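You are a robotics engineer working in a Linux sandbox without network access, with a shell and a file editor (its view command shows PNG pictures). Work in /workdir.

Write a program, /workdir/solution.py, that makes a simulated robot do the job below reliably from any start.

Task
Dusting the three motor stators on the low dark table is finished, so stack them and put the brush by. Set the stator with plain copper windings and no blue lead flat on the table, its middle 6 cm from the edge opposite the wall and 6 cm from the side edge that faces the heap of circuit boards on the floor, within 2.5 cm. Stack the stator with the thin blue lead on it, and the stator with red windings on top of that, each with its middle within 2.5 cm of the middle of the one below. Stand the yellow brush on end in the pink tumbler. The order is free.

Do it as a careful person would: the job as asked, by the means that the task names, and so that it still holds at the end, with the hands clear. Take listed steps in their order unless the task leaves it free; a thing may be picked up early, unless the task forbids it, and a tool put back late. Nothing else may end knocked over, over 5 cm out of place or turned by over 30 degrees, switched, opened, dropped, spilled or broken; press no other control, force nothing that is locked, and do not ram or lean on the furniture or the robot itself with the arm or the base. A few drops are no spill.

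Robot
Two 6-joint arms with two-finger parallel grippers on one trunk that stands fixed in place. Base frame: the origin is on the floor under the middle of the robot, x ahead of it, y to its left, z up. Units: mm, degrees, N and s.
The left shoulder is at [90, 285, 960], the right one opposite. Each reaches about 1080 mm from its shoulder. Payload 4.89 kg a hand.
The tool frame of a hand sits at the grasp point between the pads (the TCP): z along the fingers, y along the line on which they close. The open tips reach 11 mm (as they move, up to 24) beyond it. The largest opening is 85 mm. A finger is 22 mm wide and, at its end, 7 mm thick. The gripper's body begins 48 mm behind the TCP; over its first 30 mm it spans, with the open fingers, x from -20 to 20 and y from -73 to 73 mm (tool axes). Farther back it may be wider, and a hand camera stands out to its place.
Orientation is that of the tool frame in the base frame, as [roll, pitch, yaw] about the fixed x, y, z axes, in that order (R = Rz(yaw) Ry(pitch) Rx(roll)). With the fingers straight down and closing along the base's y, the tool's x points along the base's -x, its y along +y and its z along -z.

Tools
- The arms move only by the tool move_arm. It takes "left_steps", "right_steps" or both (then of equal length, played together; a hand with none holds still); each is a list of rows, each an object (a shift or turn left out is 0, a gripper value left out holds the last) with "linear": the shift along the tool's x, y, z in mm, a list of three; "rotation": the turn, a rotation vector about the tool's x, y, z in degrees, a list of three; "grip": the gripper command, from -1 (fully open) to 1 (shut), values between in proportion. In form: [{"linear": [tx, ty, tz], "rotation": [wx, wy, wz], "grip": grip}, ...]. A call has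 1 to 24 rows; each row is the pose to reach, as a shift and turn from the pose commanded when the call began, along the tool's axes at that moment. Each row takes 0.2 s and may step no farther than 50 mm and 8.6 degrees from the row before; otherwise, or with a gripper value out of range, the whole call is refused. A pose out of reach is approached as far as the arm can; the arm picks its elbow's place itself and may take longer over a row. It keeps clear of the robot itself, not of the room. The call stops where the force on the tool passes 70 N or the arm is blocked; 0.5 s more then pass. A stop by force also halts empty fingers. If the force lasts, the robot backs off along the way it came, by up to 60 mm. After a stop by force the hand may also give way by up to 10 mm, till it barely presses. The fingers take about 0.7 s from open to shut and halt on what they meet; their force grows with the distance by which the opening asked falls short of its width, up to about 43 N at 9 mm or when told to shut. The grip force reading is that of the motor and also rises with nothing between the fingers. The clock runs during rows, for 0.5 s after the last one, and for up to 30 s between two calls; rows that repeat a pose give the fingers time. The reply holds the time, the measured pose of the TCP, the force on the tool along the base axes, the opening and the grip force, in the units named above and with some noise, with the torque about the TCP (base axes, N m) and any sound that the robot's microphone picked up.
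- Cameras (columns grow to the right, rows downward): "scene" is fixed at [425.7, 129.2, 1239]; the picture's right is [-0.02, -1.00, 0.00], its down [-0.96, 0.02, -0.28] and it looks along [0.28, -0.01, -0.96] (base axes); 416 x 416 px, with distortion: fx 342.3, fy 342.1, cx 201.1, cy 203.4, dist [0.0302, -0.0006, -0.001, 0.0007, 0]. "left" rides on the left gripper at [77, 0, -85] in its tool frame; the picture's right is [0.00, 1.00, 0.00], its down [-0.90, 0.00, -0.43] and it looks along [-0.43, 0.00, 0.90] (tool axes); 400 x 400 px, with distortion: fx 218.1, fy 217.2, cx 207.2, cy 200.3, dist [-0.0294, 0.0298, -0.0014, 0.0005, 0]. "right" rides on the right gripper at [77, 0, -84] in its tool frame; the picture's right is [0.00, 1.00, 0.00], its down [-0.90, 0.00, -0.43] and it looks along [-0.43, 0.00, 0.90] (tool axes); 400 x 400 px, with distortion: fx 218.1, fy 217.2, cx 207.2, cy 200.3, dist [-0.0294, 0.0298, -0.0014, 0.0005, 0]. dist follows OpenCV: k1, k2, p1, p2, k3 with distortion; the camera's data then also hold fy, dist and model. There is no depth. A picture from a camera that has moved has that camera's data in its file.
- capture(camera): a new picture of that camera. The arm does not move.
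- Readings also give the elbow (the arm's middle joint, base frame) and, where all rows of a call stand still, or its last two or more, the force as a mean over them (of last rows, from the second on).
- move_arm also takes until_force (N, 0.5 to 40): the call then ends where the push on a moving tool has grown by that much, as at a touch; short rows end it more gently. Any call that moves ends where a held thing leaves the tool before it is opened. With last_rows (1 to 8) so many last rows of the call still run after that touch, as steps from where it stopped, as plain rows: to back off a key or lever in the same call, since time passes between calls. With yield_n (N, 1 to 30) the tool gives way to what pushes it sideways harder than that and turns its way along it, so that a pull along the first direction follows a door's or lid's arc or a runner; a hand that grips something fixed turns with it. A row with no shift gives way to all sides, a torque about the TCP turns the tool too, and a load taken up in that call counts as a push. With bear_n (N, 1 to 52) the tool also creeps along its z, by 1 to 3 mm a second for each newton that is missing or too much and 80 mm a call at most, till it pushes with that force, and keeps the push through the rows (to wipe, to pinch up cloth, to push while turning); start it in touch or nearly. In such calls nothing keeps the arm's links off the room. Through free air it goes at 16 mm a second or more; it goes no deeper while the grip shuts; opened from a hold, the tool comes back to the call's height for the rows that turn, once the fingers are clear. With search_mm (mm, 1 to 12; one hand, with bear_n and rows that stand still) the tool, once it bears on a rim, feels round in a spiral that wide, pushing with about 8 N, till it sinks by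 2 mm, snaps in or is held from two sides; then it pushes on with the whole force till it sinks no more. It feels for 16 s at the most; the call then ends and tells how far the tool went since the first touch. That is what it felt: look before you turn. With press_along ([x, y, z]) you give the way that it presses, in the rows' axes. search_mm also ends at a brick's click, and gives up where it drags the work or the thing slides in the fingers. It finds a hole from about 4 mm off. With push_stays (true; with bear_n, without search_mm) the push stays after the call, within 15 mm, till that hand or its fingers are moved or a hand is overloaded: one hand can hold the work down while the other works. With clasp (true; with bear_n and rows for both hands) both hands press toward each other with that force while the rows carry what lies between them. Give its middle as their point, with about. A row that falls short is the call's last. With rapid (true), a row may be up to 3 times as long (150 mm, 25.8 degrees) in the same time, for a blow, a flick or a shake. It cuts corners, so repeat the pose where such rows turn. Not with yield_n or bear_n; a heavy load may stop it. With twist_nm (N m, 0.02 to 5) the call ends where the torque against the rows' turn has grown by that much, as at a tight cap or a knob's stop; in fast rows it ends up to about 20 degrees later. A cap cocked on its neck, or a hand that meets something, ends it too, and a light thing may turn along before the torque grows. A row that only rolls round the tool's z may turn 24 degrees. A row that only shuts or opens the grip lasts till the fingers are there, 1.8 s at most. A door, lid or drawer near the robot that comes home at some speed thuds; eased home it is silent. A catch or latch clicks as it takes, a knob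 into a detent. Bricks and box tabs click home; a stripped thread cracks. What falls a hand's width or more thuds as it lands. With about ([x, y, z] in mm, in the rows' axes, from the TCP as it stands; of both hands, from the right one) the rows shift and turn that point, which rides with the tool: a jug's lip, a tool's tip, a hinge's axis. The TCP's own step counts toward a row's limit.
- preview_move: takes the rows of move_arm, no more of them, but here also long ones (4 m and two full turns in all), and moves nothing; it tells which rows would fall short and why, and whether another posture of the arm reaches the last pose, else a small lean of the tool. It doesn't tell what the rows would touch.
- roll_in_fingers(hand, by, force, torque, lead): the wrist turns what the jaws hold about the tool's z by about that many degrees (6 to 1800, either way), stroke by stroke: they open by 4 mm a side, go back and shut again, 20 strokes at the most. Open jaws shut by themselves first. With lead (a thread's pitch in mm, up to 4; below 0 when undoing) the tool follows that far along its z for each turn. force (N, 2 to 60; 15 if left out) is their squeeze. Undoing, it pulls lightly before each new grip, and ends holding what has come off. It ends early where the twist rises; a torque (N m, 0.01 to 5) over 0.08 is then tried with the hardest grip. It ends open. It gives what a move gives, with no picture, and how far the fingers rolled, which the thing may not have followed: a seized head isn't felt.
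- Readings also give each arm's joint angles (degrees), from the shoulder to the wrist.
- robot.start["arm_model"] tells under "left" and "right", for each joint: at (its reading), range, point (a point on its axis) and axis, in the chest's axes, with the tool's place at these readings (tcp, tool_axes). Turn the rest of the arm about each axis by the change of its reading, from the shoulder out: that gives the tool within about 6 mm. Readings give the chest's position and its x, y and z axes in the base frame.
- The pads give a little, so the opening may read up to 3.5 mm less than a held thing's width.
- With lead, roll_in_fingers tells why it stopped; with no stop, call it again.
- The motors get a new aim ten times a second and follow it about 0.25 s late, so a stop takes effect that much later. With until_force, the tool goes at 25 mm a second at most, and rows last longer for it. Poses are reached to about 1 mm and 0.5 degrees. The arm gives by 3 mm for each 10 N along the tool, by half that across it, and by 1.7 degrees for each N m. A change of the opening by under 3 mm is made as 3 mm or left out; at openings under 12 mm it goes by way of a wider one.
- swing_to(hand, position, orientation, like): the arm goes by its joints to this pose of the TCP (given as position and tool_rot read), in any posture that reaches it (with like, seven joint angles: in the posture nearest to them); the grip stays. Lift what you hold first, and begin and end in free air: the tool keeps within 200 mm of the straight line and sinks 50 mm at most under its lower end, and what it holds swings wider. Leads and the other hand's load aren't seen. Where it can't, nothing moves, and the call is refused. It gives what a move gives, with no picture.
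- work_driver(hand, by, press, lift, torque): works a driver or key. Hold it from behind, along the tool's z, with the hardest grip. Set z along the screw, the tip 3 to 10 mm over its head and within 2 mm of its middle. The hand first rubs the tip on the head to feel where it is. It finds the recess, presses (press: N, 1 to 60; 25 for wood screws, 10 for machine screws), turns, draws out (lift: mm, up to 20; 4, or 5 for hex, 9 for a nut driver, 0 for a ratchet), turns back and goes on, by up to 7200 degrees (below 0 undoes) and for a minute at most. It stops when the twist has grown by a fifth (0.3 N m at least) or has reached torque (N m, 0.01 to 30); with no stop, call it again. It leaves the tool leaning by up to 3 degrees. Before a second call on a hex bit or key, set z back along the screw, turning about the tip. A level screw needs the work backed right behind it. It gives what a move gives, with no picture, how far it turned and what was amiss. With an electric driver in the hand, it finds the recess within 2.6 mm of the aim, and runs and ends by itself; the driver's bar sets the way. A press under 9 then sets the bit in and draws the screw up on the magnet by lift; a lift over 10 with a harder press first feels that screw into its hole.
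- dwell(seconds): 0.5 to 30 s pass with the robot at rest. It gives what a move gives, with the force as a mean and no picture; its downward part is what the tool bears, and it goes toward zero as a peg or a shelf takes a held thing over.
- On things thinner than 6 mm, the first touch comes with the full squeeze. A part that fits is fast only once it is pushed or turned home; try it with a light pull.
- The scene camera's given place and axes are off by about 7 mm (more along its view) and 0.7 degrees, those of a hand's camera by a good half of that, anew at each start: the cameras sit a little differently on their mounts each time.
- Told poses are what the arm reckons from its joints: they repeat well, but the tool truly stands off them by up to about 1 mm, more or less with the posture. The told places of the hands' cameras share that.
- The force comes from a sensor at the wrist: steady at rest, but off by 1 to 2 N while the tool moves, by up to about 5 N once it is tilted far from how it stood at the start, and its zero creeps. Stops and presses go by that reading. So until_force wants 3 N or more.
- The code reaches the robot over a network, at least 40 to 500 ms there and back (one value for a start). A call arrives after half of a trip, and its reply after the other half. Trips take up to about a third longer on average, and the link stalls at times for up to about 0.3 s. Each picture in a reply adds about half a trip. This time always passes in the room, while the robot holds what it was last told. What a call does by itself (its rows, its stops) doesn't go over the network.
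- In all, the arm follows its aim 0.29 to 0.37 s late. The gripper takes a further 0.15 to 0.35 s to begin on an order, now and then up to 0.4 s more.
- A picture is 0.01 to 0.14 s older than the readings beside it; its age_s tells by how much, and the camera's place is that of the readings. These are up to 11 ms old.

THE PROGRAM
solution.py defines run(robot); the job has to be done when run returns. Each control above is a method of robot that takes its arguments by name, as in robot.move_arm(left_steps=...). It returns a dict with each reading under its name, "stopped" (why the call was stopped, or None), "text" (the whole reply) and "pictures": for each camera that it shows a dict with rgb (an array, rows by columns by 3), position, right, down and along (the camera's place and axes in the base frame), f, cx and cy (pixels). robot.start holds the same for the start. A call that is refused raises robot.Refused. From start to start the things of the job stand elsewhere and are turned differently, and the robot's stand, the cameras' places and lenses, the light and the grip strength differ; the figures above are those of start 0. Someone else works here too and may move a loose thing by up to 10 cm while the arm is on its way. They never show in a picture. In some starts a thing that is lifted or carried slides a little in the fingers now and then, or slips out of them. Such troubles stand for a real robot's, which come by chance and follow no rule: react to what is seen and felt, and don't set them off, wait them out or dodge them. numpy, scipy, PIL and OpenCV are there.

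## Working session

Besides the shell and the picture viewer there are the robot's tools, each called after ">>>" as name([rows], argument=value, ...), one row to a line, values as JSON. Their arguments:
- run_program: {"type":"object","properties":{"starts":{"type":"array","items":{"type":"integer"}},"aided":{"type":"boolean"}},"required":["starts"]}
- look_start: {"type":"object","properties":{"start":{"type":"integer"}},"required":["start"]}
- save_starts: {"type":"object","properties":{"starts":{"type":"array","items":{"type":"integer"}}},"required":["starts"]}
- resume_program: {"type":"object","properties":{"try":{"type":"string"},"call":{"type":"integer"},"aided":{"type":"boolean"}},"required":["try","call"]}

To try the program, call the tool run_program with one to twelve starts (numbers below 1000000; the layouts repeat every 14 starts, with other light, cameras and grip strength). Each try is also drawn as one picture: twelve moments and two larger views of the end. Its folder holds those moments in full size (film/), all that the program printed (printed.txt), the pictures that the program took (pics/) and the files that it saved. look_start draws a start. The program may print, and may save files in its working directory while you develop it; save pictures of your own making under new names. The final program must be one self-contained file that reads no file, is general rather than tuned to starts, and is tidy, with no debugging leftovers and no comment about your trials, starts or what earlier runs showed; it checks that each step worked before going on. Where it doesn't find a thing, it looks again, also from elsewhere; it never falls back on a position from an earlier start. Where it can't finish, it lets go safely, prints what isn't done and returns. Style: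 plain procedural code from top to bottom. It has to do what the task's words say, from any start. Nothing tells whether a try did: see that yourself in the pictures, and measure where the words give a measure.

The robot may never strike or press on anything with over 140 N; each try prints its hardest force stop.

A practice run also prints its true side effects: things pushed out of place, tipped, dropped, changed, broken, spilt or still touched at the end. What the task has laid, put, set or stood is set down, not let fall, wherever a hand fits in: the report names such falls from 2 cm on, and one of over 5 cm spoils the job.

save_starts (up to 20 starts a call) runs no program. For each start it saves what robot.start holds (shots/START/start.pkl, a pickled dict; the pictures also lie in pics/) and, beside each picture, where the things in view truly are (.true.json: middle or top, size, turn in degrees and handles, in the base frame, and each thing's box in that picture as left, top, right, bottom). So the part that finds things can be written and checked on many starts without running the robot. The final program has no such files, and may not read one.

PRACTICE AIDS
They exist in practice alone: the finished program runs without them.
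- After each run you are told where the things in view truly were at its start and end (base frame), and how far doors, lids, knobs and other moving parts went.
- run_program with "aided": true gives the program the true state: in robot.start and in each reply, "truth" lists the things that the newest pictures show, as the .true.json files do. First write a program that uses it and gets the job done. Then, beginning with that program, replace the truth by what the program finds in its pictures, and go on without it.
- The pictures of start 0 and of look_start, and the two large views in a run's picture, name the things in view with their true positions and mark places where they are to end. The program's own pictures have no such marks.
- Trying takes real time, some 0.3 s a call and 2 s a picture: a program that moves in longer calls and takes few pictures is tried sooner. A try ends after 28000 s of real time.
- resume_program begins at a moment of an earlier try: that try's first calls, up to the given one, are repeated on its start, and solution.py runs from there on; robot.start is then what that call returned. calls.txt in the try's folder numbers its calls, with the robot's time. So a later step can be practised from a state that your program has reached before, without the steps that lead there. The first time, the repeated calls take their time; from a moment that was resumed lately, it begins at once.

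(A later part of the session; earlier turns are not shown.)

```bash
cd /workdir && cat src/c_pic.py src/d_find.py
```

```text
# ---------------------------------------------------------------- pictures

def project(pic, points):
    d = (np.asarray(points, float) - pic["at"]) @ pic["axes"]
    depth = np.maximum(d[..., 2], 1.0)
    x, y = np.clip(d[..., 0] / depth, -3, 3), np.clip(d[..., 1] / depth, -3, 3)
    k1, k2, p1, p2, k3 = pic["dist"]
    r2 = np.minimum(x * x + y * y, 3.0)
    g = 1 + r2 * (k1 + r2 * (k2 + r2 * k3))
    u = pic["f"] * (x * g + 2 * p1 * x * y + p2 * (r2 + 2 * x * x)) + pic["cx"]
    v = pic["fy"] * (y * g + p1 * (r2 + 2 * y * y) + 2 * p2 * x * y) + pic["cy"]
    return np.stack([u, v], -1).astype(np.float32)


def sight_lines(pic, pixels):
    """Unit rays through the pixels, in the camera's own axes."""
    lens = np.array([[pic["f"], 0, pic["cx"]], [0, pic["fy"], pic["cy"]], [0, 0, 1]])
    flat = cv2.undistortPoints(np.array(pixels, float).reshape(-1, 1, 2), lens, np.array(pic["dist"], float))[:, 0]
    rays = np.column_stack([flat, np.ones(len(flat))])
    return rays / np.linalg.norm(rays, axis=1, keepdims=True)


def sample(pic, layer, points):
    """A layer of the picture at a two-dimensional array of points in the room."""
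    pixels = project(pic, points)
    return cv2.remap(pic[layer], pixels[..., 0], pixels[..., 1], cv2.INTER_LINEAR)


def plane_grid(centre, yaw, half, cell):
    steps = np.arange(-half, half + cell / 2, cell)
    return centre + steps[:, None, None] * heading(yaw) + steps[None, :, None] * heading(yaw + 90)


def place_camera(pic, mount):
    """Put the camera's told place and axes right by the shift and turn (tool axes) that it has on its mount."""
    told = np.array([pic["right"], pic["down"], pic["along"]], float).T
    tool = pic["tool"][1]
    return dict(pic, at=pic["position"] + tool @ mount[:3], axes=turn_by(tool @ np.radians(mount[3:])) @ told)


def prepare(job, camera, raw):
    """A picture with its camera's place, its logarithm and a mask of what the gripper leaves in sight."""
    pic = dict(raw, camera=camera, tool=pose_of(job, camera) if camera in SIDE else (np.zeros(3), np.eye(3)))
    pic = place_camera(pic, job["mount"].get(camera, np.zeros(6)))
    pic["log"] = np.log(raw["rgb"].astype(np.float32) + 8)
    seen = np.ones(raw["rgb"].shape[:2], np.uint8)
    if camera in SIDE:
        p, R = pic["tool"]
        for part in gripper_parts(gap_of(job, camera)):
            cv2.fillConvexPoly(seen, cv2.convexHull(project(pic, p + part @ R.T).astype(np.int32)), 0)
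    pic["seen"] = cv2.erode(seen, np.ones((5, 5), np.uint8), borderValue=0).astype(np.float32)
    return pic


def ramp(x, low, high):
    return np.clip((x - low) / (high - low), 0, 1)


def add_colours(pic, table_colour):
    """Add layers that tell how much each pixel looks like a material, judged against the table's colour."""
    log = pic["log"] - table_colour
    red, amber = (cv2.GaussianBlur(log[..., i] - log[..., i + 1], (0, 0), 0.6) for i in (0, 1))
    pic.update(light=log.mean(2), red=red, amber=amber,
               copper=ramp(red, 0.08, 0.18) * ramp(amber, 0.03, 0.1) * ramp(amber - red, 0.4, 0.25),
               yellow=ramp(amber - red, 0.3, 0.55) * ramp(red, -0.2, -0.1),
               blue=ramp(amber, -0.2, -0.35), green=ramp(red, -0.3, -0.45) * ramp(amber, -0.1, 0.0))
    pic["brush"] = ramp(amber - red, 0.14, 0.3) * ramp(red, -0.25, -0.15)
    pic["pink"] = ramp(np.hypot(red - 0.02, amber), 0.1, 0.05) * ramp(pic["light"], -0.7, -0.3)
    pic["unlike"] = np.maximum.reduce([ramp(np.hypot(red + 0.02, amber), 0.08, 0.14), ramp(np.abs(pic["light"] - 0.1), 0.4, 0.6)])
    return pic


def table_colour(pics, table):
    grid = plane_grid(table["centre"], table["yaw"], 190, 5)
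    return np.median(np.concatenate([sample(pic, "log", grid)[sample(pic, "seen", grid) > 0.9] for pic in pics]), 0)


def blend(pics, layer, points):
    """The layer's mean over the pictures that show each point, and how many do."""
    seen = [sample(pic, "seen", points) for pic in pics]
    total = sum(sample(pic, layer, points) * weight for pic, weight in zip(pics, seen))
    return total / np.maximum(sum(seen), 0.01), sum(seen)


def mean_at(pics, layer, points, unseen=0.0):
    """The layer's mean over all points and pictures; where none of them is in sight, the value unseen."""
    value, count = blend(pics, layer, points)
    return float((value * count).sum() + unseen) / float(count.sum() + 1)


def shared_features(pics):
    """For each two pictures, the rays to the features that both show."""
    sift, features, pairs = cv2.SIFT_create(contrastThreshold=0.02), {}, []
    for i, pic in enumerate(pics):
        grey = np.uint8(np.clip((pic["log"].mean(2) - 2.5) * 82, 0, 255))
        points, marks = sift.detectAndCompute(grey, cv2.erode(np.uint8(pic["seen"]), np.ones((15, 15), np.uint8)))
        if len(points) > 9:
            features[i] = sight_lines(pic, cv2.KeyPoint_convert(points) - 0.25), marks
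    for i, j in itertools.combinations(features, 2):
        matches = cv2.BFMatcher().knnMatch(features[i][1], features[j][1], k=2)
        good = [m for m, second in matches if m.distance < 0.75 * second.distance]
        pairs.append((i, features[i][0][[m.queryIdx for m in good]], j, features[j][0][[m.trainIdx for m in good]]))
    return pairs


def ray_misses(a, rays_a, b, rays_b):
    """By how many pixels matched rays of two cameras miss each other."""
    rays_a, rays_b, base = rays_a @ a["axes"].T, rays_b @ b["axes"].T, unit(b["at"] - a["at"])
    across_a, across_b = np.cross(base, rays_a), np.cross(base, rays_b)
    return a["f"] * (across_a * rays_b).sum(1) / np.sqrt((across_a ** 2 + across_b ** 2).sum(1) + 1e-9)


def fit_table(pics, centre, yaws, span, cell):
    """The square of the table's size with a dark inside and the clearest edges on all four sides."""
    side, fits = int(round(TABLE_SIDE / cell)), []
    for yaw in yaws:
        grid = plane_grid(centre, yaw, TABLE_SIDE / 2 + span, cell)
        across, along, dark, count = 0, 0, 0, 0.3
        for pic in pics:
            seen = cv2.erode(sample(pic, "seen", grid), np.ones((7, 7), np.uint8))
            image = sample(pic, "log", grid)
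            light = image.mean(2, keepdims=True)
            image = cv2.GaussianBlur(cv2.medianBlur(light + 3 * (image - light), 5), (0, 0), 1.0)
            gx, gy = (np.linalg.norm(np.gradient(image, axis=a), axis=2) for a in (0, 1))
            across = across + seen * np.tanh(np.maximum(gx - 2 * gy, 0) * 6)
            along = along + seen * np.tanh(np.maximum(gy - 2 * gx, 0) * 6)
            dark = dark + seen * (light[..., 0] < np.log(125))
            count = count + seen
        inner = slice(side // 2, -side // 2)
        across = np.sqrt(np.abs(cv2.blur(across / count, (side, 1))[:, inner]))
        along = np.sqrt(np.abs(cv2.blur(along / count, (1, side))[inner]))
        dark = cv2.blur(dark / count, (side, side))[inner, inner]
        score = (across[side:] + across[:-side] + along[:, side:] + along[:, :-side]) / 4 + 0.5 * dark
        i, j = np.unravel_index(score.argmax(), score.shape)
        fits.append({"score": score[i, j], "yaw": yaw, "centre": grid[inner, inner][i, j]})
    return max(fits, key=lambda fit: fit["score"])


def calibrate(pics, table):
    """How a hand's camera sits on its mount, and the table as that camera then sees it.

    Rays to shared features have to meet, and the table's outline has to come out at its size.
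    """
    pairs, x, depth = shared_features(pics), np.zeros(5), 0.0

    def placed(x, depth):
        return [place_camera(pic, np.insert(x, 2, depth)) for pic in pics]

    def misses(x, blur):
        cameras = placed(x, depth)
        miss = np.concatenate([ray_misses(cameras[i], a, cameras[j], b) for i, a, j, b in pairs] + [[]])
        return np.concatenate([np.tanh(miss / blur), x / [8, 8, 1, 1, 1]])

    for blur, depths, yaws in ((5.0, range(-16, 17, 4), (-3, -1.5, 0, 1.5, 3)), (2.0, range(-4, 5, 2), (-0.7, 0, 0.7)),
                               (0.8, (-1, 0, 1), (-0.3, 0, 0.3))):
        x = least_squares(misses, x, args=(blur,)).x
        table, depth = max(((fit_table(placed(x, depth + d), table["centre"], table["yaw"] + np.array(yaws), 50, 2), depth + d)
                            for d in depths), key=lambda fit: fit[0]["score"])
    return np.insert(x, 2, depth), table


# ---------------------------------------------------------------- finding things

def circles(centre, radii, count=48):
    return centre + np.array(radii, float)[:, None, None] * heading(np.arange(count) * 360 / count)


def ring_kernel(inner, outer, cell, half):
    ring = np.linalg.norm(plane_grid(np.zeros(3), 0, half, cell), axis=2)
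    ring = np.float32((ring >= inner) & (ring <= outer))
    return ring / ring.sum()


def climb(score, start, step):
    """The nearby maximum of a score."""
    simplex = np.vstack([start, start + np.diag(np.broadcast_to(step, len(start)))])
    result = minimize(lambda x: -score(x), start, method="Nelder-Mead",
                      options={"initial_simplex": simplex, "xatol": 0.2, "fatol": 1e-3})
    return result.x, -result.fun


def ring_score(pics, centre, radius):
    """How well a level ring of windings with this outer radius fits the pictures."""
    return (mean_at(pics, "copper", circles(centre, radius - np.arange(1, 9, 2)))
            - mean_at(pics, "copper", circles(centre, radius + np.arange(1, 9, 2)), 0.5))


def find_rings(pics, centre, half, heights):
    """Centres of the rings of windings that the pictures agree on, the clearest first."""
    inside, outside, needed, scores = ring_kernel(16, 26, 3, 42), ring_kernel(33, 42, 3, 42), min(len(pics), 2), []
    for z in heights:
        copper, count = blend(pics, "copper", plane_grid(at_height(centre, z), 0, half + 42, 3))
        score = cv2.filter2D(copper ** 2 * ramp(count, needed - 1, needed), -1, inside) - cv2.filter2D(copper, -1, outside)
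        scores.append(score[14:-14, 14:-14])
    scores, grid, rings = np.array(scores), plane_grid(centre, 0, half, 3), []
    while scores.max() > 0.3 and len(rings) < 8:
        k, i, j = np.unravel_index(scores.argmax(), scores.shape)
        rings.append(at_height(grid[i, j], heights[k]))
        scores[:, np.linalg.norm(grid - grid[i, j], axis=2) < 45] = 0
    return rings


def find_stators(pics, table):
    """The stators whose upper windings are in sight, told apart by their size, their hue and the blue lead."""
    rings = []
    for guess in find_rings(pics, table["centre"], TABLE_SIDE / 2, TABLE_HEIGHT + np.arange(26, 150, 6)):
        x, score = climb(lambda x: ring_score(pics, x[:3], x[3]), np.append(guess, 28.0), 3.0)
        if score > 0.4 and 23 < x[3] < 35 and all(apart(x, ring["centre"]) > 40 for ring in rings):
            band, round_about = circles(x[:3], (17, 20, 23)), circles(x[:3] + 3 * UP, np.arange(30, 56, 3), 90)
            blue = blend(pics, "blue", round_about)[0]
            rings.append({"centre": x[:3], "radius": x[3], "score": score, "lead": round_about[blue > 0.25], "blueness": blue.mean(),
                          "redness": mean_at(pics, "red", band) - mean_at(pics, "amber", band)})
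    rings = sorted(rings, key=lambda ring: -ring["score"])[:3]

    def mismatch(ring, kind):
        return (((ring["radius"] - STATORS[kind]["radius"]) / 1.5) ** 2 + ((ring["redness"] - STATORS[kind]["redness"]) / 0.04) ** 2
                - 3 * ramp(ring["blueness"], 0.0005, 0.003) * (kind == "blue"))

    kinds = min(itertools.permutations(STATORS, len(rings)), key=lambda kinds: sum(map(mismatch, rings, kinds)))
    return {kind: dict(ring, kind=kind, foot=max(ring["centre"][2] - STATORS[kind]["ring"], TABLE_HEIGHT))
            for ring, kind in zip(rings, kinds)}


def follow_ring(pics, kind, expected, half):
    """The ring of a stator near where it is expected, at the expected height; None if none is there."""
    guesses = find_rings(pics, expected, half, [expected[2]])
    if guesses:
        x, score = climb(lambda x: ring_score(pics, at_height(x, expected[2]), STATORS[kind]["radius"]), guesses[0][:2], 3.0)
        if score > 0.4:
            return at_height(x, expected[2])
    return None


def slide_ring(pic, kind, start, shifts):
    """Which of the shifts from start puts a held stator's ring where the picture shows it, and how well it fits there."""
    scores = [ring_score([pic], start + shift, STATORS[kind]["radius"]) for shift in shifts]
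    return shifts[np.argmax(scores)], max(scores)


def fit_core(pics, centre, reach):
    """The yaw of the core's flats and how sure it is, from the four bolt holes that lie reach from its middle."""
    grid, holes, count = plane_grid(centre, 0, 48, 0.75), 0, 0.01
    for pic in pics:
        light, seen = sample(pic, "light", grid), cv2.erode(sample(pic, "seen", grid), np.ones((9, 9), np.uint8))
        smooth = cv2.GaussianBlur(light, (0, 0), 1.7)
        around = [np.roll(smooth, np.rint(4.6 * heading(a)[:2]).astype(int), (0, 1)) for a in range(0, 360, 45)]
        spot = np.minimum.reduce([around[k] + around[k + 4] for k in range(4)]) / 2 - smooth
        bare = 1 - cv2.GaussianBlur(sample(pic, "copper", grid), (0, 0), 1.5)
        holes, count = holes + seen * bare * np.tanh(np.maximum(spot, 0) * 6), count + seen
    holes, fits = np.sqrt(cv2.GaussianBlur(holes / count, (0, 0), 1.0) + 0.01), {}
    for yaw in range(0, 90, 2):
        corners = np.rint(64 + reach / 0.75 * heading(yaw + 45 + np.arange(4) * 90)[:, :2]).astype(int)
        fits[yaw] = np.mean([holes[i - 7:i + 8, j - 7:j + 8] for i, j in corners], 0).max()
    best = max(fits, key=fits.get)
    return best, fits[best] - max(fit for yaw, fit in fits.items() if abs((yaw - best + 45) % 90 - 45) > 16)


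def find_tumbler(pics, centre, half, cell):
    """The middle of the tumbler's rim at the height of centre: a round edge about a pale inside of the table's hue."""
    margin = int(42 / cell)
    grid, offsets = plane_grid(centre, 0, half + margin * cell, cell), plane_grid(np.zeros(3), 0, margin * cell, cell)
    edges, pale, count = 0, 0, 0.3
    for pic in pics:
        seen = cv2.erode(sample(pic, "seen", grid) * (1 - sample(pic, "brush", grid)), np.ones((3, 3), np.uint8))
        slope = sum(weight * np.dot(np.stack(np.gradient(cv2.GaussianBlur(sample(pic, layer, grid), (0, 0), 1 / cell), cell), -1), [1, 1j]) ** 2
                    for layer, weight in (("light", 1), ("red", 9), ("amber", 9)))
        edges = edges + seen * slope / (np.abs(slope) + 0.02 ** 2)
        pale, count = pale + seen * sample(pic, "pink", grid), count + seen
    rim = ring_kernel(TUMBLER_RADIUS - 3.5, TUMBLER_RADIUS + 1.5, cell, margin * cell)
    rim = rim * np.exp(2j * np.arctan2(offsets[..., 1], offsets[..., 0]))
    roundness = sum(cv2.filter2D(part(edges / count), -1, part(rim)) for part in (np.real, np.imag))
    score = (roundness * ramp(cv2.filter2D(pale, -1, ring_kernel(0, 28, cell, margin * cell))
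                              / cv2.filter2D(count, -1, ring_kernel(0, 28, cell, margin * cell)), 0.1, 0.4))[margin:-margin, margin:-margin]
    i, j = np.unravel_index(score.argmax(), score.shape)
    return grid[i + margin, j + margin], score[i, j]


def clutter_map(pics, table):
    """Where other things lie on the table, on a grid of 2 mm: unlike the bare top in every picture."""
    grid = plane_grid(table["centre"] + 10 * UP, table["yaw"], TABLE_SIDE / 2, 2)
    unlike = np.min([np.maximum(sample(pic, "unlike", grid), 1 - sample(pic, "seen", grid)) for pic in pics], 0)
    return grid[cv2.morphologyEx(unlike, cv2.MORPH_OPEN, np.ones((2, 2), np.uint8)) > 0.5]


def brush_line(x):
    """The tail and the long axis of a brush that lies with its middle at x[:3], the yaw x[3] and the rise x[4]."""
    along = heading(x[3]) * np.cos(np.radians(x[4])) + UP * np.sin(np.radians(x[4]))
    return x[:3] - along * BRUSH_LENGTH / 2, along


def brush_score(pics, x, lies):
    """How well the outline of a lying brush, and the yellow part of it, fit the pictures."""
    tail, along = brush_line(x)

    def strip(stations, share, extra):
        across = np.outer(share, np.interp(stations, *BRUSH_OUTLINES[lies])) + np.array(extra)[:, None]
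        return tail + stations[:, None] * along + across[..., None] * heading(x[3] + 90)

    whole, ends = np.arange(18.0, BRUSH_LENGTH, 3), BRUSH_LENGTH + np.arange(2.0, 9, 3)
    middle = ((-0.7, 0, 0.7), (0, 0, 0))
    outline = (mean_at(pics, "brush", strip(whole, (-1, 0, 1), (1.5, 0, -1.5)))
               - 0.9 * mean_at(pics, "brush", strip(whole, (-1, -1, 1, 1), (-5, -2, 2, 5)))
               - 0.1 * mean_at(pics, "brush", strip(ends, *middle)))
    handle = (mean_at(pics, "yellow", strip(np.r_[17:32, 113:128], *middle))
              - mean_at(pics, "yellow", strip(np.r_[1:16, 129:144], *middle)))
    return (2 * outline + handle) / 3


def find_lying_brush(pics, table):
    """The best fit of the brush to the yellow patches on the table, on other things or across the tumbler."""
    fits = [{"score": 0.0}]
    for height in (7, 35, TUMBLER_HEIGHT + 5):
        grid = plane_grid(table["centre"] + height * UP, table["yaw"], TABLE_SIDE / 2 + 100, 2)
        yellow, count = blend(pics, "yellow", grid)
        _, labels, stats, _ = cv2.connectedComponentsWithStats(np.uint8((yellow > 0.55) & (count > 1.5)))
        for label in [k for k in np.argsort(-stats[:, 4])[1:3] if stats[k, 4] > 100]:
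            points = grid[labels == label]
            yaw = bearing(np.linalg.svd(points - points.mean(0), full_matrices=False)[2][0])
            for way, lies in itertools.product((yaw, yaw + 180), BRUSH_OUTLINES):
                x, score = climb(lambda x: brush_score(pics, x, lies), np.append(points.mean(0), (way, 0)), 5.0)
                fits.append({"x": x, "lies": lies, "score": score})
    return max(fits, key=lambda fit: fit["score"])


def find_standing_brush(pics, rim):
    """The line rising from the tumbler's mouth that looks most like the brush's handle: a point on it, and how clear it is."""
    places = plane_grid(np.zeros(3), 0, 30, 3).reshape(-1, 3)
    places = places[np.linalg.norm(places, axis=1) <= 30]
    lines = rim + np.array([np.vstack([places * (1 + spread * rise) for spread in (0, 0.008, 0.016)]) + rise * UP
                            for rise in range(6, 40, 4)])
    shown, count = blend(pics, "brush", lines)
    scores = (shown ** 2 * ramp(count, 1, 2)).mean(0)
    return lines[-1, scores >= 0.9 * scores.max()].mean(0), scores.max()


def held_brush(x):
    """Tail, long axis and cross axis in the tool frame, for a gripped station, a depth and an angle from the tool's z."""
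    along = rot("y", x[2]) @ UP
    return x[1] * UP - x[0] * along, along, np.array([0.0, 1.0, 0.0])


def fit_held_brush(pic, expected):
    """How the brush sits in the fingers, from the sight lines to its red tail, its ferrule's end and its tip; None if unclear."""
    p, R = pic["tool"]
    eye, angles, runs = (pic["at"] - p) @ R, np.arange(-65, 20, 0.2), {}
    fan = np.array([(eye[0], y, eye[2]) + 110 * heading(angles)[:, [1, 2, 0]] for y in range(-6, 7, 3)])
    for layer in ("brush", "yellow"):
        total = np.cumsum(np.median(sample(pic, layer, p + fan @ R.T), 0) - 0.4)
        runs[layer] = angles[list(divmod(np.triu(total - total[:, None]).argmax(), len(total)))]
    seen = runs["brush"][0], runs["yellow"][1], runs["brush"][1]

    def misses(x):
        tail, along, across = held_brush(x)
        marks = tail + np.outer((16, 130, BRUSH_LENGTH), along) + 4 * np.cross(across, along) - eye
        return np.append((np.degrees(np.arctan2(marks[:, 0], marks[:, 2])) - seen) / (0.7, 0.5, 0.8), (x - expected) / (6, 2.5, 20))

    fit = least_squares(misses, expected)
    note("held", fit.x, fit.cost)
    return fit.x if fit.cost < 12 else None


def bristles_hidden(pic, held):
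    """Whether the held brush's handle is in sight but not its head, as when it stands in the tumbler."""
    p, R = pic["tool"]
    tail, along, _ = held_brush(held)
    handle, head = (mean_at([dict(pic, seen=np.ones_like(pic["seen"]))], "brush", p + (tail + np.outer(stations, along))[None] @ R.T)
                    for stations in (range(30, 55), range(110, 150)))
    note("hidden", handle, head)
    return handle > 0.3 and head < 0.3


def heap_side(pics, table):
    """1 if the green circuit boards lie on the floor to the table's left, -1 if to its right, 0 if none are seen."""
    green = [blend(pics, "green", plane_grid(at_height(table["centre"] + side * 550 * heading(table["yaw"] + 90), 20),
                                             table["yaw"], 330, 10))[0].mean() for side in (1, -1)]
    return int(np.sign(green[0] - green[1])) if abs(green[0] - green[1]) > 0.005 else 0
```

```bash
cd /workdir && cat src/e_look.py src/f_plan.py
```

```text
# ---------------------------------------------------------------- looking round

def capture(job, camera):
    pic = prepare(job, camera, job["robot"].capture(camera=camera)["pictures"][camera])
    return add_colours(pic, job["colour"][camera]) if camera in job["colour"] else pic


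def facing(hand, target):
    """The tool's yaw at which the arm's last joint is in the middle of its range."""
    return bearing(target - shoulder(hand)) + 10 * SIDE[hand]


def viewpoint(job, hand, eye, target, yaw):
    """A pose that shows the target clear of the fingers, from the eye or as near it as the arm and the wall allow."""
    points = hand_points(FULL_GAP)
    for pull in range(0, 600, 10):
        place = eye + pull * unit(at_height(shoulder(hand), eye[2]) - eye)
        R = turn_by(swing(-UP, unit(target - place))) @ downward(yaw, -12)
        pose = place - R @ CAMERA_ON_TOOL, R
        if slack(hand, pose) > 20 and clearance(job, pose, points, []) > 25:
            break
    return pose


def survey(job, hand, centre, skew=0.0):
    """Pictures of the table from all round and, for the camera's sake, two from side by side."""
    take_turn(job, hand)
    ahead = facing(hand, centre)
    views = [(ahead + skew + turn, -115 * heading(ahead + skew + turn) + 410 * UP) for turn in (-125, -45, 45, 125)]
    views[2:2] = [(ahead, side * 130 * heading(ahead + 90) - 60 * heading(ahead) + 320 * UP) for side in (1, -1)]
    if posture(hand, pose_of(job, hand))[2] < 0:
        views.reverse()
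    pics = []
    for yaw, eye in views:
        travel(job, hand, viewpoint(job, hand, centre + eye, at_height(centre + 0.45 * eye, centre[2]), yaw), FULL_GAP)
        pics.append(capture(job, hand))
    return pics


def find_table(job):
    """Find the table, set up both hand cameras on it and work out where the stack goes. Returns the last pictures."""
    pics = [prepare(job, camera, raw) for camera, raw in job["robot"].start["pictures"].items()]
    for _ in range(2):
        job["table"] = table = fit_table(pics, np.array([700.0, 0.0, TABLE_HEIGHT]), range(-20, 21, 4), 400, 5)
        if table["score"] > 0.75:
            break
        pics = survey(job, "right", table["centre"] + 100 * UP) + survey(job, "left", table["centre"] + 100 * UP)
    sides = 0
    for hand in ("right", "left"):
        for skew in (0, 20, -20):
            pics = survey(job, hand, table["centre"], skew)
            job["mount"][hand], fit = calibrate(pics, table)
            if fit["score"] > 0.85:
                break
        else:
            return None
        table, job["colour"][hand] = fit, table_colour(pics, fit)
        pics = [add_colours(place_camera(pic, job["mount"][hand]), job["colour"][hand]) for pic in pics]
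        sides += heap_side(pics, table)
    if not sides:
        return None
    inset = TABLE_SIDE / 2 - FROM_EDGES
    job["table"] = table
    job["goal"] = table["centre"] + inset * (np.sign(sides) * heading(table["yaw"] + 90) - heading(table["yaw"]))
    return pics


def read_scene(job, pics):
    """What the pictures of a survey show; None stands for a thing that they don't."""
    table = job["table"]
    rim, rim_score = find_tumbler(pics, table["centre"] + TUMBLER_HEIGHT * UP, TABLE_SIDE / 2, 2)
    standing, standing_score = find_standing_brush(pics, rim)
    lying = find_lying_brush(pics, table)
    scene = {"stators": find_stators(pics, table), "clutter": clutter_map(pics, table), "rim": rim if rim_score > 0.35 else None,
             "standing brush": standing if rim_score > 0.35 and standing_score > 0.7 else None,
             "lying brush": lying if lying["score"] > 0.55 else None}
    note("scene", rim, rim_score, standing_score, lying.get("x", np.zeros(5)), lying["score"], lying.get("lies"), [(k, s["centre"], s["radius"], s["score"], s["redness"], s["blueness"] * 100) for k, s in scene["stators"].items()], standing)
    return scene


def inspect_stator(job, scene, stator):
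    """Look at a stator from close by for its exact place and the yaw of its flats. None if it is not there."""
    size, centre, pics = STATORS[stator["kind"]], stator["centre"], []
    hand = "left" if slack("left", (centre + 160 * UP, downward(facing("left", centre)))) > -20 else "right"
    take_turn(job, hand)
    for turn in (60, -60, 0):
        yaw = facing(hand, centre) + turn
        travel(job, hand, viewpoint(job, hand, centre - 50 * heading(yaw) + 220 * UP, centre, yaw))
        pics.append(capture(job, hand))
        if len(pics) > 1:
            centre, score = climb(lambda x: ring_score(pics, x, size["radius"]), stator["centre"], 3.0)
            if score < 0.45:
                return None
            foot = centre[2] - size["ring"]
            foot = foot if foot > TABLE_HEIGHT + 9 else TABLE_HEIGHT
            yaw, margin = fit_core(pics, at_height(centre, foot + size["core"]), size["bolts"])
            note("inspect", stator["kind"], centre, score, foot, yaw, margin)
            if margin > 0.1:
                break
    lead = circles(centre + 6 * UP, np.arange(30, 58, 2), 120)
    return dict(stator, centre=at_height(centre, foot + size["ring"]), foot=foot, yaw=yaw,
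                lead=lead[blend(pics, "blue", lead)[0] > 0.3] if stator["kind"] == "blue" else lead[0, :0])


# ---------------------------------------------------------------- planning

def hand_points(gap):
    """Points all over the gripper, its camera and the wrist, in the tool frame."""
    boxes = [np.array(list(itertools.product(*spans)), float) for spans in
             (((35, 97), (-22, 22), (-115, -70)), ((-45, 45), (-45, 45), (-160, -80)), ((-60, 60), (-60, 60), (-300, -160)))]
    return np.array([a + (b - a) * share for part in gripper_parts(gap) + boxes
                     for a, b in itertools.combinations(part, 2) for share in np.linspace(0, 1, 5)])


def obstacles(scene, but=()):
    """The tall things as upright cylinders (x, y, radius, top), without the stators at the places given."""
    things = [(*stator["centre"][:2], STATOR_CORNER, stator["foot"] + STATORS[kind]["top"])
              for kind, stator in scene["stators"].items() if all(apart(stator["centre"], place) > 30 for place in but)]
    if scene["rim"] is not None:
        things.append((*scene["rim"][:2], TUMBLER_RADIUS, scene["rim"][2]))
    if scene["standing brush"] is not None:
        things.append((*scene["standing brush"][:2], 20, TABLE_HEIGHT + BRUSH_LENGTH))
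    return things


def clearance(job, pose, points, things):
    """The least room between points on the tool and the tall things or the wall behind the table."""
    points = pose[0] + points @ pose[1].T
    room = TABLE_SIDE / 2 + 15 - ((points - job["table"]["centre"]) @ heading(job["table"]["yaw"])).max()
    for x, y, radius, top in things:
        room = min(room, np.maximum(np.hypot(points[:, 0] - x, points[:, 1] - y) - radius, points[:, 2] - top).min())
    return room


def from_edges(job, points):
    """How far inside the table's outline points lie."""
    local = (points - job["table"]["centre"]) @ rot("z", job["table"]["yaw"])
    return TABLE_SIDE / 2 - np.abs(local[..., :2]).max(-1)


def strain(job, hand, pose, points, things):
    """A pose's cost: 0 with room and reach to spare, over 100 where it touches something or is out of reach."""
    return 200 * ramp(clearance(job, pose, points, things), 14, -14) + 200 * ramp(slack(hand, pose), 20, -20) ** 2 * 2


def under_fingers(points, pose, inner, gap):
    """How many of the points lie where the fingers come down, from inner outward on both sides."""
    local = np.abs((points - pose[0]) @ rot("z", bearing(pose[1][:, 1])))
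    return np.sum((local[:, 1] < 15) & (local[:, 0] > inner) & (local[:, 0] < gap / 2 + 14))


def times_failed(job, pose):
    return sum(np.linalg.norm(p - pose[0]) < 8 and abs(R[:, 1] @ pose[1][:, 1]) > 0.9 for p, R in job["failed grasps"])


def turned_about(pose, origin, target, degrees):
    """The pose after the point origin has been carried to target and turned about the vertical."""
    return target + rot("z", degrees) @ (pose[0] - origin), rot("z", degrees) @ pose[1]


def stator_grasps(job, scene, stator):
    """Ways to take a stator by two flats of its core, with their costs."""
    size, foot, grasps = STATORS[stator["kind"]], at_height(stator["centre"], stator["foot"]), []
    things = obstacles(scene, [foot])
    clutter = scene["clutter"] if stator["foot"] < TABLE_HEIGHT + 20 else scene["clutter"][:0]
    for spare in (22, 14):
        gap = size["width"] + spare
        points = hand_points(gap)
        for quarter, lean, offset in itertools.product(range(4), (0, -12, -24), (0, -9, 9)):
            yaw = stator["yaw"] + 90 * quarter
            pose = foot + STATOR_GRIP * UP + offset * heading(yaw), downward(yaw, lean)
            cost = (0.5 * abs(lean) + 2 * abs(offset) + 2 * (22 - spare) + 50 * times_failed(job, pose)
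                    + 130 * ramp(under_fingers(stator["lead"], pose, size["width"] / 2, gap), 0, 4)
                    + 1.5 * under_fingers(clutter, pose, size["width"] / 2 + 6, gap))
            grasps += [{"hand": hand, "pose": pose, "gap": gap, "points": points,
                        "cost": cost + strain(job, hand, pose, points, things) + 5 * (hand == "right")} for hand in SIDE]
    return sorted(grasps, key=lambda grasp: grasp["cost"])


def plan_transfer(job, scene, stator, target):
    """The best grasp, and the poses on the way, for setting a stator's underside down at the target."""
    foot, plans = at_height(stator["centre"], stator["foot"]), []
    things, raised = obstacles(scene, [foot, target]), target[2] > TABLE_HEIGHT + 20
    for grasp in stator_grasps(job, scene, stator)[:40]:
        for turn in range(-180, 180, 15):
            down = turned_about(grasp["pose"], foot, target, turn)
            aside = 86 * heading(bearing(down[1][:, 1]) - 90) * raised
            cost = grasp["cost"] + 0.08 * abs(turn) + strain(job, grasp["hand"], down, grasp["points"], things)
            if raised:
                crowd = min([apart(target + aside, thing) - thing[2] for thing in things] + [100])
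                cost += (60 * ramp(from_edges(job, target + aside), 120, 0) + 20 * ramp(crowd, 60, 30)
                         + 400 * ramp(slack(grasp["hand"], (down[0] + aside, down[1])), 20, -20) ** 2)
            plans.append(dict(grasp, cost=cost, down=down, aside=aside))
    for plan in sorted(plans, key=lambda plan: plan["cost"])[:30]:
        (p, R), (q, Q) = plan["pose"], plan["down"]
        load = np.vstack([plan["points"], (circles(foot, [STATOR_CORNER], 16)[0] - p) @ R])
        for height in max(foot[2] + 18, TABLE_HEIGHT + 45) + np.arange(0, 150, 10):
            plan["lifted"] = p + (height - foot[2]) * UP, R
            plan["beside"] = q + plan["aside"] + (height - target[2]) * UP, Q
            if all(clearance(job, pose, load, things) > 6 for pose in route(plan["hand"], plan["lifted"], [plan["beside"]], 15, 15)):
                break
        if plan["cost"] < 250 and in_reach(job, plan["hand"], [(p + 150 * UP, R), (p, R), plan["lifted"], plan["beside"], (q - 6 * UP, Q)]):
            note("plan", plan["hand"], plan["cost"], p, Rotation.from_matrix(R).as_euler("xyz", degrees=True), plan["gap"], plan["beside"][0], height, bearing(Q[:, 1]) - 90)
            return plan
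    return None


def free_spot(job, scene, stator):
    """A bare place near a stator where it is out of the way."""
    spots = plane_grid(job["table"]["centre"], job["table"]["yaw"], TABLE_SIDE / 2 - 50, 10).reshape(-1, 3)
    clutter = scene["clutter"][(np.linalg.norm((scene["clutter"] - stator["centre"])[:, :2], axis=1) > 48)
                               & (from_edges(job, scene["clutter"]) > 15)]
    things = obstacles(scene, [stator["centre"]] * (stator["foot"] == TABLE_HEIGHT)) + [(*job["goal"][:2], STATOR_CORNER + 10, 0)]

    def cost(spot):
        crowd = min(apart(spot, thing) - thing[2] for thing in things)
        return (3 * np.sum(np.linalg.norm((clutter - spot)[:, :2], axis=1) < 50) + 4 * max(75 - crowd, 0) + 20 * max(55 - crowd, 0)
                + max(70 - from_edges(job, spot), 0) + 0.1 * apart(spot, stator["centre"]))

    return min(spots, key=cost)


def upright_pose(held, tip, azimuth, tilt):
    """The pose that holds the brush with its bristles' end at tip and its tail tilted toward the azimuth."""
    tail, along, _ = held_brush(held)
    R = downward(azimuth, held[2] - tilt)
    return tip - R @ (tail + BRUSH_LENGTH * along), R


def plan_insertion(job, scene, hand, held, rim):
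    """The best way to stand the held brush in the tumbler: two poses to look from, one over it and one down in it."""
    points, things, plans = hand_points(BRUSH_GAP), obstacles(dict(scene, rim=None)), []
    height = max(thing[3] for thing in obstacles(scene)) + 25
    for turn, tilt in itertools.product(range(-45, 46, 15), (8, 14, 2, -6, -14)):
        azimuth = facing(hand, rim) + turn
        floor = at_height(rim, TABLE_HEIGHT + 4) - 0.8 * tilt * heading(azimuth)
        tips = [at_height(rim, height) - 120 * heading(azimuth + side) for side in (33, -33)] + [at_height(floor, height), floor]
        poses = [upright_pose(held, tip, azimuth, tilt) for tip in tips]
        cost = max(strain(job, hand, pose, points, things) for pose in poses)
        plans.append({"cost": cost + 0.2 * abs(turn) + abs(tilt - 8) - 0.1 * min(slack(hand, poses[3]), 60),
                      "looks": poses[:2], "over": poses[2], "down": poses[3], "azimuth": azimuth, "tilt": tilt})
    return min(plans, key=lambda plan: plan["cost"])


def brush_grasps(job, scene):
    """Ways to take the brush by its handle, as deep in the fingers as the table allows, with their costs."""
    x, things, points, grasps = scene["lying brush"]["x"].copy(), obstacles(scene), hand_points(BRUSH_GAP), []
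    if x[2] < TABLE_HEIGHT + 13 and abs(x[4]) < 5 and scene["lying brush"]["lies"] == "flat":
        x[2], x[4] = TABLE_HEIGHT + 5, 0
    (tail, along), shut = brush_line(x), np.vstack(gripper_parts(BRUSH_WIDTH + 3))
    for lean in range(20, 70, 5):
        R = downward(x[3], lean + x[4], 180)
        for depth in range(7, 34):
            pose = tail + BRUSH_GRIP * along - depth * R[:, 2], R
            corners = pose[0] + shut @ R.T
            if not np.any((corners[:, 2] < TABLE_HEIGHT + 1) & (from_edges(job, corners) > -6)):
                break
        held = np.array([BRUSH_GRIP, depth, 90.0 - lean])
        for hand in SIDE:
            plan = plan_insertion(job, scene, hand, held, scene["rim"])
            cost = (strain(job, hand, pose, points, things) + 0.7 * abs(lean - 38) + 3 * depth + 5 * (hand == "right")
                    + 30 * times_failed(job, pose))
            grasps.append(dict(plan, hand=hand, pose=pose, held=held, brush=x, cost=plan["cost"] + cost))
    return sorted(grasps, key=lambda grasp: grasp["cost"])


def plan_brush(job, scene):
    """The best grasp on the brush, and the poses that bring it in over the table and upright."""
    centre, top = job["table"]["centre"], max(thing[3] for thing in obstacles(scene)) + 25
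    for plan in brush_grasps(job, scene):
        p, R = plan["pose"]
        middle = (p + scene["rim"] + 2 * centre) / 4
        inward = unit(at_height(middle, p[2]) - p) * ramp(from_edges(job, p), 40, 0)
        low = max([thing[3] + 35 for thing in obstacles(dict(scene, rim=None))] + [p[2] + 60])
        plan["ways"] = [(p + 12 * UP, R), (at_height(p + 50 * inward, low), R), (at_height((p + middle) / 2, max(top, low)), R),
                        upright_pose(plan["held"], at_height(middle, top), plan["azimuth"], plan["tilt"])]
        if plan["cost"] < 300 and in_reach(job, plan["hand"], [(p + 100 * UP, R), (p, R), *plan["ways"], plan["over"], plan["down"]]):
            note("brush plan", plan["hand"], plan["cost"], plan["held"], plan["azimuth"], plan["tilt"])
            return plan
    return None
```

```bash
cd /workdir && cat src/g_do.py; cat summ.py; cat nn.sh; ls runs | tail -20
```

```text
# ---------------------------------------------------------------- handling the stators

def holds(job, hand, width):
    return width - 6 < gap_of(job, hand) < width + 6


def let_go(job, hand, gap):
    """Open the fingers and lift them clear."""
    set_gap(job, hand, gap)
    p, R = pose_of(job, hand)
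    move(job, hand, (at_height(p, max(min(p[2] + 70, TRAVEL_HEIGHT), p[2])), R), step=20)


def grasp_stator(job, stator, plan):
    """Close the fingers on a stator that is still where it was seen. Returns its ring's place in the tool frame, or None."""
    hand, (p, R), kind, size = plan["hand"], plan["pose"], stator["kind"], STATORS[stator["kind"]]
    if travel(job, hand, (p + (size["top"] + 5) * UP, R), plan["gap"]):
        return None
    seen = follow_ring([capture(job, hand)], kind, stator["centre"], 18)
    note("hover", None if seen is None else seen - stator["centre"])
    if seen is None or apart(seen, stator["centre"]) > 10 or abs((seen - stator["centre"]) @ R[:, 1]) > 5:
        return None
    if not move(job, hand, (p, R), step=5, until_force=6):
        set_gap(job, hand, size["width"] - 14)
        shift, fit = slide_ring(capture(job, hand), kind, stator["centre"], np.outer(range(-14, 15), np.cross(UP, R[:, 1])))
        note("around", shift, fit)
        if holds(job, hand, size["width"]) and fit > 0.3:
            return R.T @ (stator["centre"] + shift - p)
    job["failed grasps"].append(plan["pose"])
    let_go(job, hand, plan["gap"])
    return None


def sag_in_fingers(pic, kind, gripped):
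    """How far the held stator has slid down since it was gripped."""
    p, R = pic["tool"]
    shift, fit = slide_ring(pic, kind, p + R @ gripped, np.outer(range(31), -UP))
    note("slide", gripped, shift, fit)
    return -shift[2] if fit > 0.3 else 0.0


def carry(job, hand, width, poses, raised_by=0.0):
    """Go through the poses with a thing in the fingers. False if the arm is stopped or the thing is lost."""
    return not any(move(job, hand, (p + raised_by * UP, R), step=25) or not holds(job, hand, width) for p, R in poses)


def carry_stator(job, stator, plan, target, below, gripped):
    """Bring the held stator over the target, or back if the one below has gone. Returns the pose that sets it down, or None."""
    hand, kind, width, (p, R) = plan["hand"], stator["kind"], STATORS[stator["kind"]]["width"], plan["down"]
    if not carry(job, hand, width, [plan["lifted"]]):
        return None
    sag, beside = sag_in_fingers(capture(job, hand), kind, gripped), plan["beside"][0]
    ways = [plan["lifted"]] * int(sag > 3) + [plan["beside"]]
    if below and beside[2] < p[2] + 22:
        ways.append((at_height(beside, p[2] + 22), R))
    if not carry(job, hand, width, ways, sag):
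        return None
    pic = capture(job, hand)
    sag = sag_in_fingers(pic, kind, gripped)
    if below:
        expected = target + (STATORS[below]["ring"] - STATORS[below]["seat"]) * UP
        seen = follow_ring([pic], below, expected, 24)
        note("below", None if seen is None else seen - expected)
        if seen is None:
            back = carry(job, hand, width, [plan["beside"], plan["lifted"]], sag)
            return (plan["pose"][0] + sag * UP, plan["pose"][1]) if back else None
        p = p + seen - expected
    here = pose_of(job, hand)[0]
    height = max(here[2], p[2] + sag + 18)
    ways = [(at_height(here, height), R)] * int(height > here[2] + 3) + [(at_height(p, height), R)]
    return (p + sag * UP, R) if carry(job, hand, width, ways) else None


def transfer(job, scene, kind, target, below=None):
    """Move a stator so that its underside rests at the target. What came of it is for the next survey to tell."""
    stator = inspect_stator(job, scene, scene["stators"][kind])
    plan = stator and plan_transfer(job, scene, stator, target)
    gripped = plan and grasp_stator(job, stator, plan)
    if gripped is None:
        return
    hand = plan["hand"]
    down = carry_stator(job, stator, plan, target, below, gripped)
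    if down and pose_of(job, hand)[0][2] > down[0][2] + 24:
        move(job, hand, (down[0] + 18 * UP, down[1]), step=5, until_force=5)
    if holds(job, hand, STATORS[kind]["width"]):
        lower(job, hand, down[0][2] if down else 0, TABLE_HEIGHT + STATOR_GRIP - 8, 5)
    note("down", down and down[0], pose_of(job, hand)[0], job["reading"]["stopped"])
    let_go(job, hand, plan["gap"])


# ---------------------------------------------------------------- handling the brush

def grasp_brush(job, plan, lies):
    """Close the fingers on the handle of a brush that is still where it was seen."""
    hand, (p, R), x = plan["hand"], plan["pose"], plan["brush"]
    if travel(job, hand, (p + 45 * UP, R), BRUSH_GAP):
        return False
    pic = capture(job, hand)
    shift, score = climb(lambda d: brush_score([pic], x + (d[0], d[1], 0, d[2], 0), lies), np.zeros(3), 3.0)
    note("brush hover", shift, score)
    if score < 0.45 or np.abs(shift).max() > 9:
        return False
    stopped = move(job, hand, (p, R), step=4, until_force=4)
    if not stopped or pose_of(job, hand)[0][2] < p[2] + 4:
        set_gap(job, hand, 0)
        if holds(job, hand, BRUSH_WIDTH):
            return True
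    job["failed grasps"].append(plan["pose"])
    let_go(job, hand, BRUSH_GAP)
    return False


def lower_brush(job, hand, plan, held):
    """Bring the brush over the tumbler and down to its floor. If it doesn't get there, lift it again and return False."""
    p, R = plan["down"]
    lowest = TABLE_HEIGHT + TUMBLER_HEIGHT + 2 - (np.vstack(gripper_parts(BRUSH_WIDTH)) @ R[2]).min()
    if not carry(job, hand, BRUSH_WIDTH, [plan["over"]]):
        return False
    move(job, hand, (at_height(p, max(p[2] + 14, lowest)), R), step=5, until_force=3)
    lower(job, hand, p[2], max(p[2] - 12, lowest), 3)
    note("in", p, pose_of(job, hand)[0], lowest, job["reading"]["stopped"])
    if pose_of(job, hand)[0][2] < p[2] + 45 and bristles_hidden(capture(job, hand), held):
        return True
    move(job, hand, plan["over"], step=20)
    return False


def insert_brush(job, scene, hand, held):
    """Check where the tumbler stands and how the brush sits in the fingers, then stand it on the tumbler's floor."""
    rim = scene["rim"]
    for attempt in range(6):
        plan = plan_insertion(job, scene, hand, held, rim)
        if plan["cost"] > 200 or not carry(job, hand, BRUSH_WIDTH, [plan["looks"][attempt % 2]]):
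            return False
        pic = capture(job, hand)
        now, (seen, score) = fit_held_brush(pic, held), find_tumbler([pic], rim, 130, 2)
        note("look", seen - rim, score, plan["azimuth"], plan["tilt"], plan["cost"])
        held = held if now is None else now
        if score > 0.25 and apart(seen, rim) > 10:
            rim = seen
        elif score > 0.25 and now is not None:
            plan = plan_insertion(job, scene, hand, held, rim)
            if plan["cost"] < 200 and lower_brush(job, hand, plan, held):
                return True
    return False


def stand_brush(job, scene):
    """Stand the brush in the tumbler, or lay it back. What came of it is for the next survey to tell."""
    plan = plan_brush(job, scene)
    if not plan or not grasp_brush(job, plan, scene["lying brush"]["lies"]):
        return
    hand = plan["hand"]
    passed = list(itertools.takewhile(lambda way: carry(job, hand, BRUSH_WIDTH, [way]), plan["ways"]))
    if len(passed) == len(plan["ways"]) and insert_brush(job, scene, hand, plan["held"]):
        set_gap(job, hand, BRUSH_GAP)
        p, R = pose_of(job, hand)
        move(job, hand, (p - 80 * R[:, 2], R), step=20)
        return
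    if holds(job, hand, BRUSH_WIDTH) and carry(job, hand, BRUSH_WIDTH, passed[::-1]):
        lower(job, hand, plan["pose"][0][2], plan["pose"][0][2], 3)
    let_go(job, hand, BRUSH_GAP)


# ---------------------------------------------------------------- the job

def stack_so_far(job, scene):
    """The stators that stand as they should, from the bottom up. Those under the top one are known by its height."""
    kinds, foot = list(STATORS), TABLE_HEIGHT
    for level, kind in enumerate(kinds):
        stator = scene["stators"].get(kind)
        if (stator and abs(stator["foot"] - foot) < 12 and apart(stator["centre"], job["goal"]) < 12 + 3 * level
                and not any(lower_kind in scene["stators"] for lower_kind in kinds[:level])):
            return kinds[:level + 1]
        foot += STATORS[kind]["seat"]
    return []


def stack_next(job, scene, stack):
    """Make the next move toward the stack. False if the stator that it takes is not in sight."""
    stators, kinds = scene["stators"], list(STATORS)
    if stack:
        kind, below = kinds[len(stack)], stack[-1]
        if kind in stators:
            transfer(job, scene, kind, at_height(stators[below]["centre"], TABLE_HEIGHT + sum(STATORS[k]["seat"] for k in stack)), below)
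            return True
    in_the_way = [kind for kind, stator in stators.items() if kind not in stack and (
        stator["foot"] > TABLE_HEIGHT + 28 or kind != "copper" and not stack and apart(stator["centre"], job["goal"]) < 95)]
    if in_the_way:
        transfer(job, scene, in_the_way[0], free_spot(job, scene, stators[in_the_way[0]]))
    elif not stack and "copper" in stators:
        transfer(job, scene, "copper", job["goal"])
    else:
        return False
    return True


def do_job(job):
    """Look, make the next move, look again. Keeps the list of what isn't done up to date."""
    pics, misses, brush_tries = find_table(job), 0, 0
    if pics is None:
        job["undone"].append("the table, or the heap of circuit boards beside it, was not found")
        return
    for moves_left in range(20, -1, -1):
        scene = read_scene(job, pics)
        stack = stack_so_far(job, scene)
        job["undone"] = [f"the {kind} stator is not in its place in the stack" for kind in STATORS if kind not in stack]
        job["undone"] += ["the brush does not stand in the tumbler"] * (scene["standing brush"] is None)
        if not job["undone"] or not moves_left or misses > 3:
            return
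        brush_due = scene["standing brush"] is None and brush_tries < 6
        if brush_due and scene["lying brush"] is not None and scene["rim"] is not None:
            stand_brush(job, scene)
            misses, brush_tries = 0, brush_tries + 1
        elif brush_due and misses < 1 and not stack:
            misses += 1
        else:
            misses = 0 if len(stack) < len(STATORS) and stack_next(job, scene, stack) else misses + 1
        pics = survey(job, ("left", "right")[misses % 2], job["table"]["centre"], (0, 0, 20, -20, 10)[misses])


def run(robot):
    job = {"robot": robot, "reading": robot.start, "mount": {}, "colour": {}, "failed grasps": [],
           "undone": ["the stators are not stacked", "the brush does not stand in the tumbler"]}
    try:
        do_job(job)
    except Exception as error:
        job["undone"].append(f"the job was broken off ({error!r})")
    for hand in SIDE:
        if job["reading"][hand + "_finger_force"] > 15:
            lower(job, hand, 0, TABLE_HEIGHT + 15, 4)
            let_go(job, hand, min(gap_of(job, hand) + 24, FULL_GAP))
        park(job, hand)
    for line in job["undone"]:
        print("Not done:", line)
import sys,re,glob,pickle,numpy as np
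num=lambda s:[float(v) for v in re.findall(r'-?\d+\.?\d*',s)]
M={}
def rec(k,v): M.setdefault(k,[]).append(v)
for d in sorted(glob.glob(sys.argv[1]),key=lambda s:int(s.split('start')[1])):
    ev=[]
    for l in open(d+'/notes.txt'):
        w=l.split()[0] if l.strip() else ''; v=num(l)
        if w=='scene':
            rec('rim',v[3]); rec('stand' if v[4]>0.5 else 'notstand',v[4])
            if v[4]<0.5 and 'None' not in l[:70]: rec('lying',v[10])
            for k,s in re.findall(r'\((red|blue|copper) ([^)]*)\)',l):
                s=num(s); rec(k+' radius',s[3]); rec(k+' score',s[4]); rec(k+' redness',s[5]); rec(k+' blueness',s[6])
        elif w in('hover','around','below'):
            if 'None' in l: ev.append(w+' None')
            else: rec(w,np.hypot(v[0],v[1]))
        elif w=='inspect': rec('inspect score',v[3]); rec('inspect margin',v[-1]); rec('inspect z '+l.split()[1],v[2])
        elif w=='slide':
            rec('slide fit',v[-1])
            if np.hypot(v[3],v[5])>6: ev.append('slide %.0f,%.0f'%(v[3],v[5]))
        elif w=='held': rec('held cost',v[3]); ev.append('held %.0f/%.0f'%(v[0],v[2]))
        elif w=='look': rec('look off',np.hypot(v[0],v[1])); rec('look score',v[3])
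        elif w=='hidden': rec('handle',v[0]); rec('head',v[1])
        elif l.startswith('brush hover'): rec('bh shift',max(map(abs,v[:3]))); rec('bh score',v[3])
        elif w=='plan':
            rec('plan cost',v[0])
        elif w=='down':
            if 'None' in l: ev.append('down None')
            else: rec('down dz',v[5]-v[2])
    log=pickle.load(open(d+'/log.pkl','rb'))
    ev+=['%d:%s'%(i,r['stopped'].split('): ')[-1][:28]) for i,(n,k,r) in enumerate(log) if r.get('stopped') and 'as much as' not in r['stopped']]
    print(d[5:],len(log),'; '.join(ev),open(d+'/printed.txt').read().strip())
print('; '.join('%s %.2f..%.2f'%(k,min(v),max(v)) for k,v in sorted(M.items())))
# short notes of a run
for d in "$@"; do echo "== $d"; cat $d/printed.txt; sed -e 's/stopped in row [0-9]* (\([a-z]*\) hand): the force on the tool changed/TOUCH/' $d/notes.txt | python3 -c "
import sys,re
for l in sys.stdin:
    l=l.rstrip()
    if l.startswith('scene'):
        l=re.sub(r'(\d+)\.\d(?!\d)',r'\1',l)
    print(l[:200])"; done
013_start104
013_start105
013_start106
013_start107
013_start108
013_start109
013_start110
013_start9
014_start0
014_start1
014_start2
014_start3
014_start5
014_start6
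014_start9
015_start0
015_start1
015_start3
015_start5
015_start9
```

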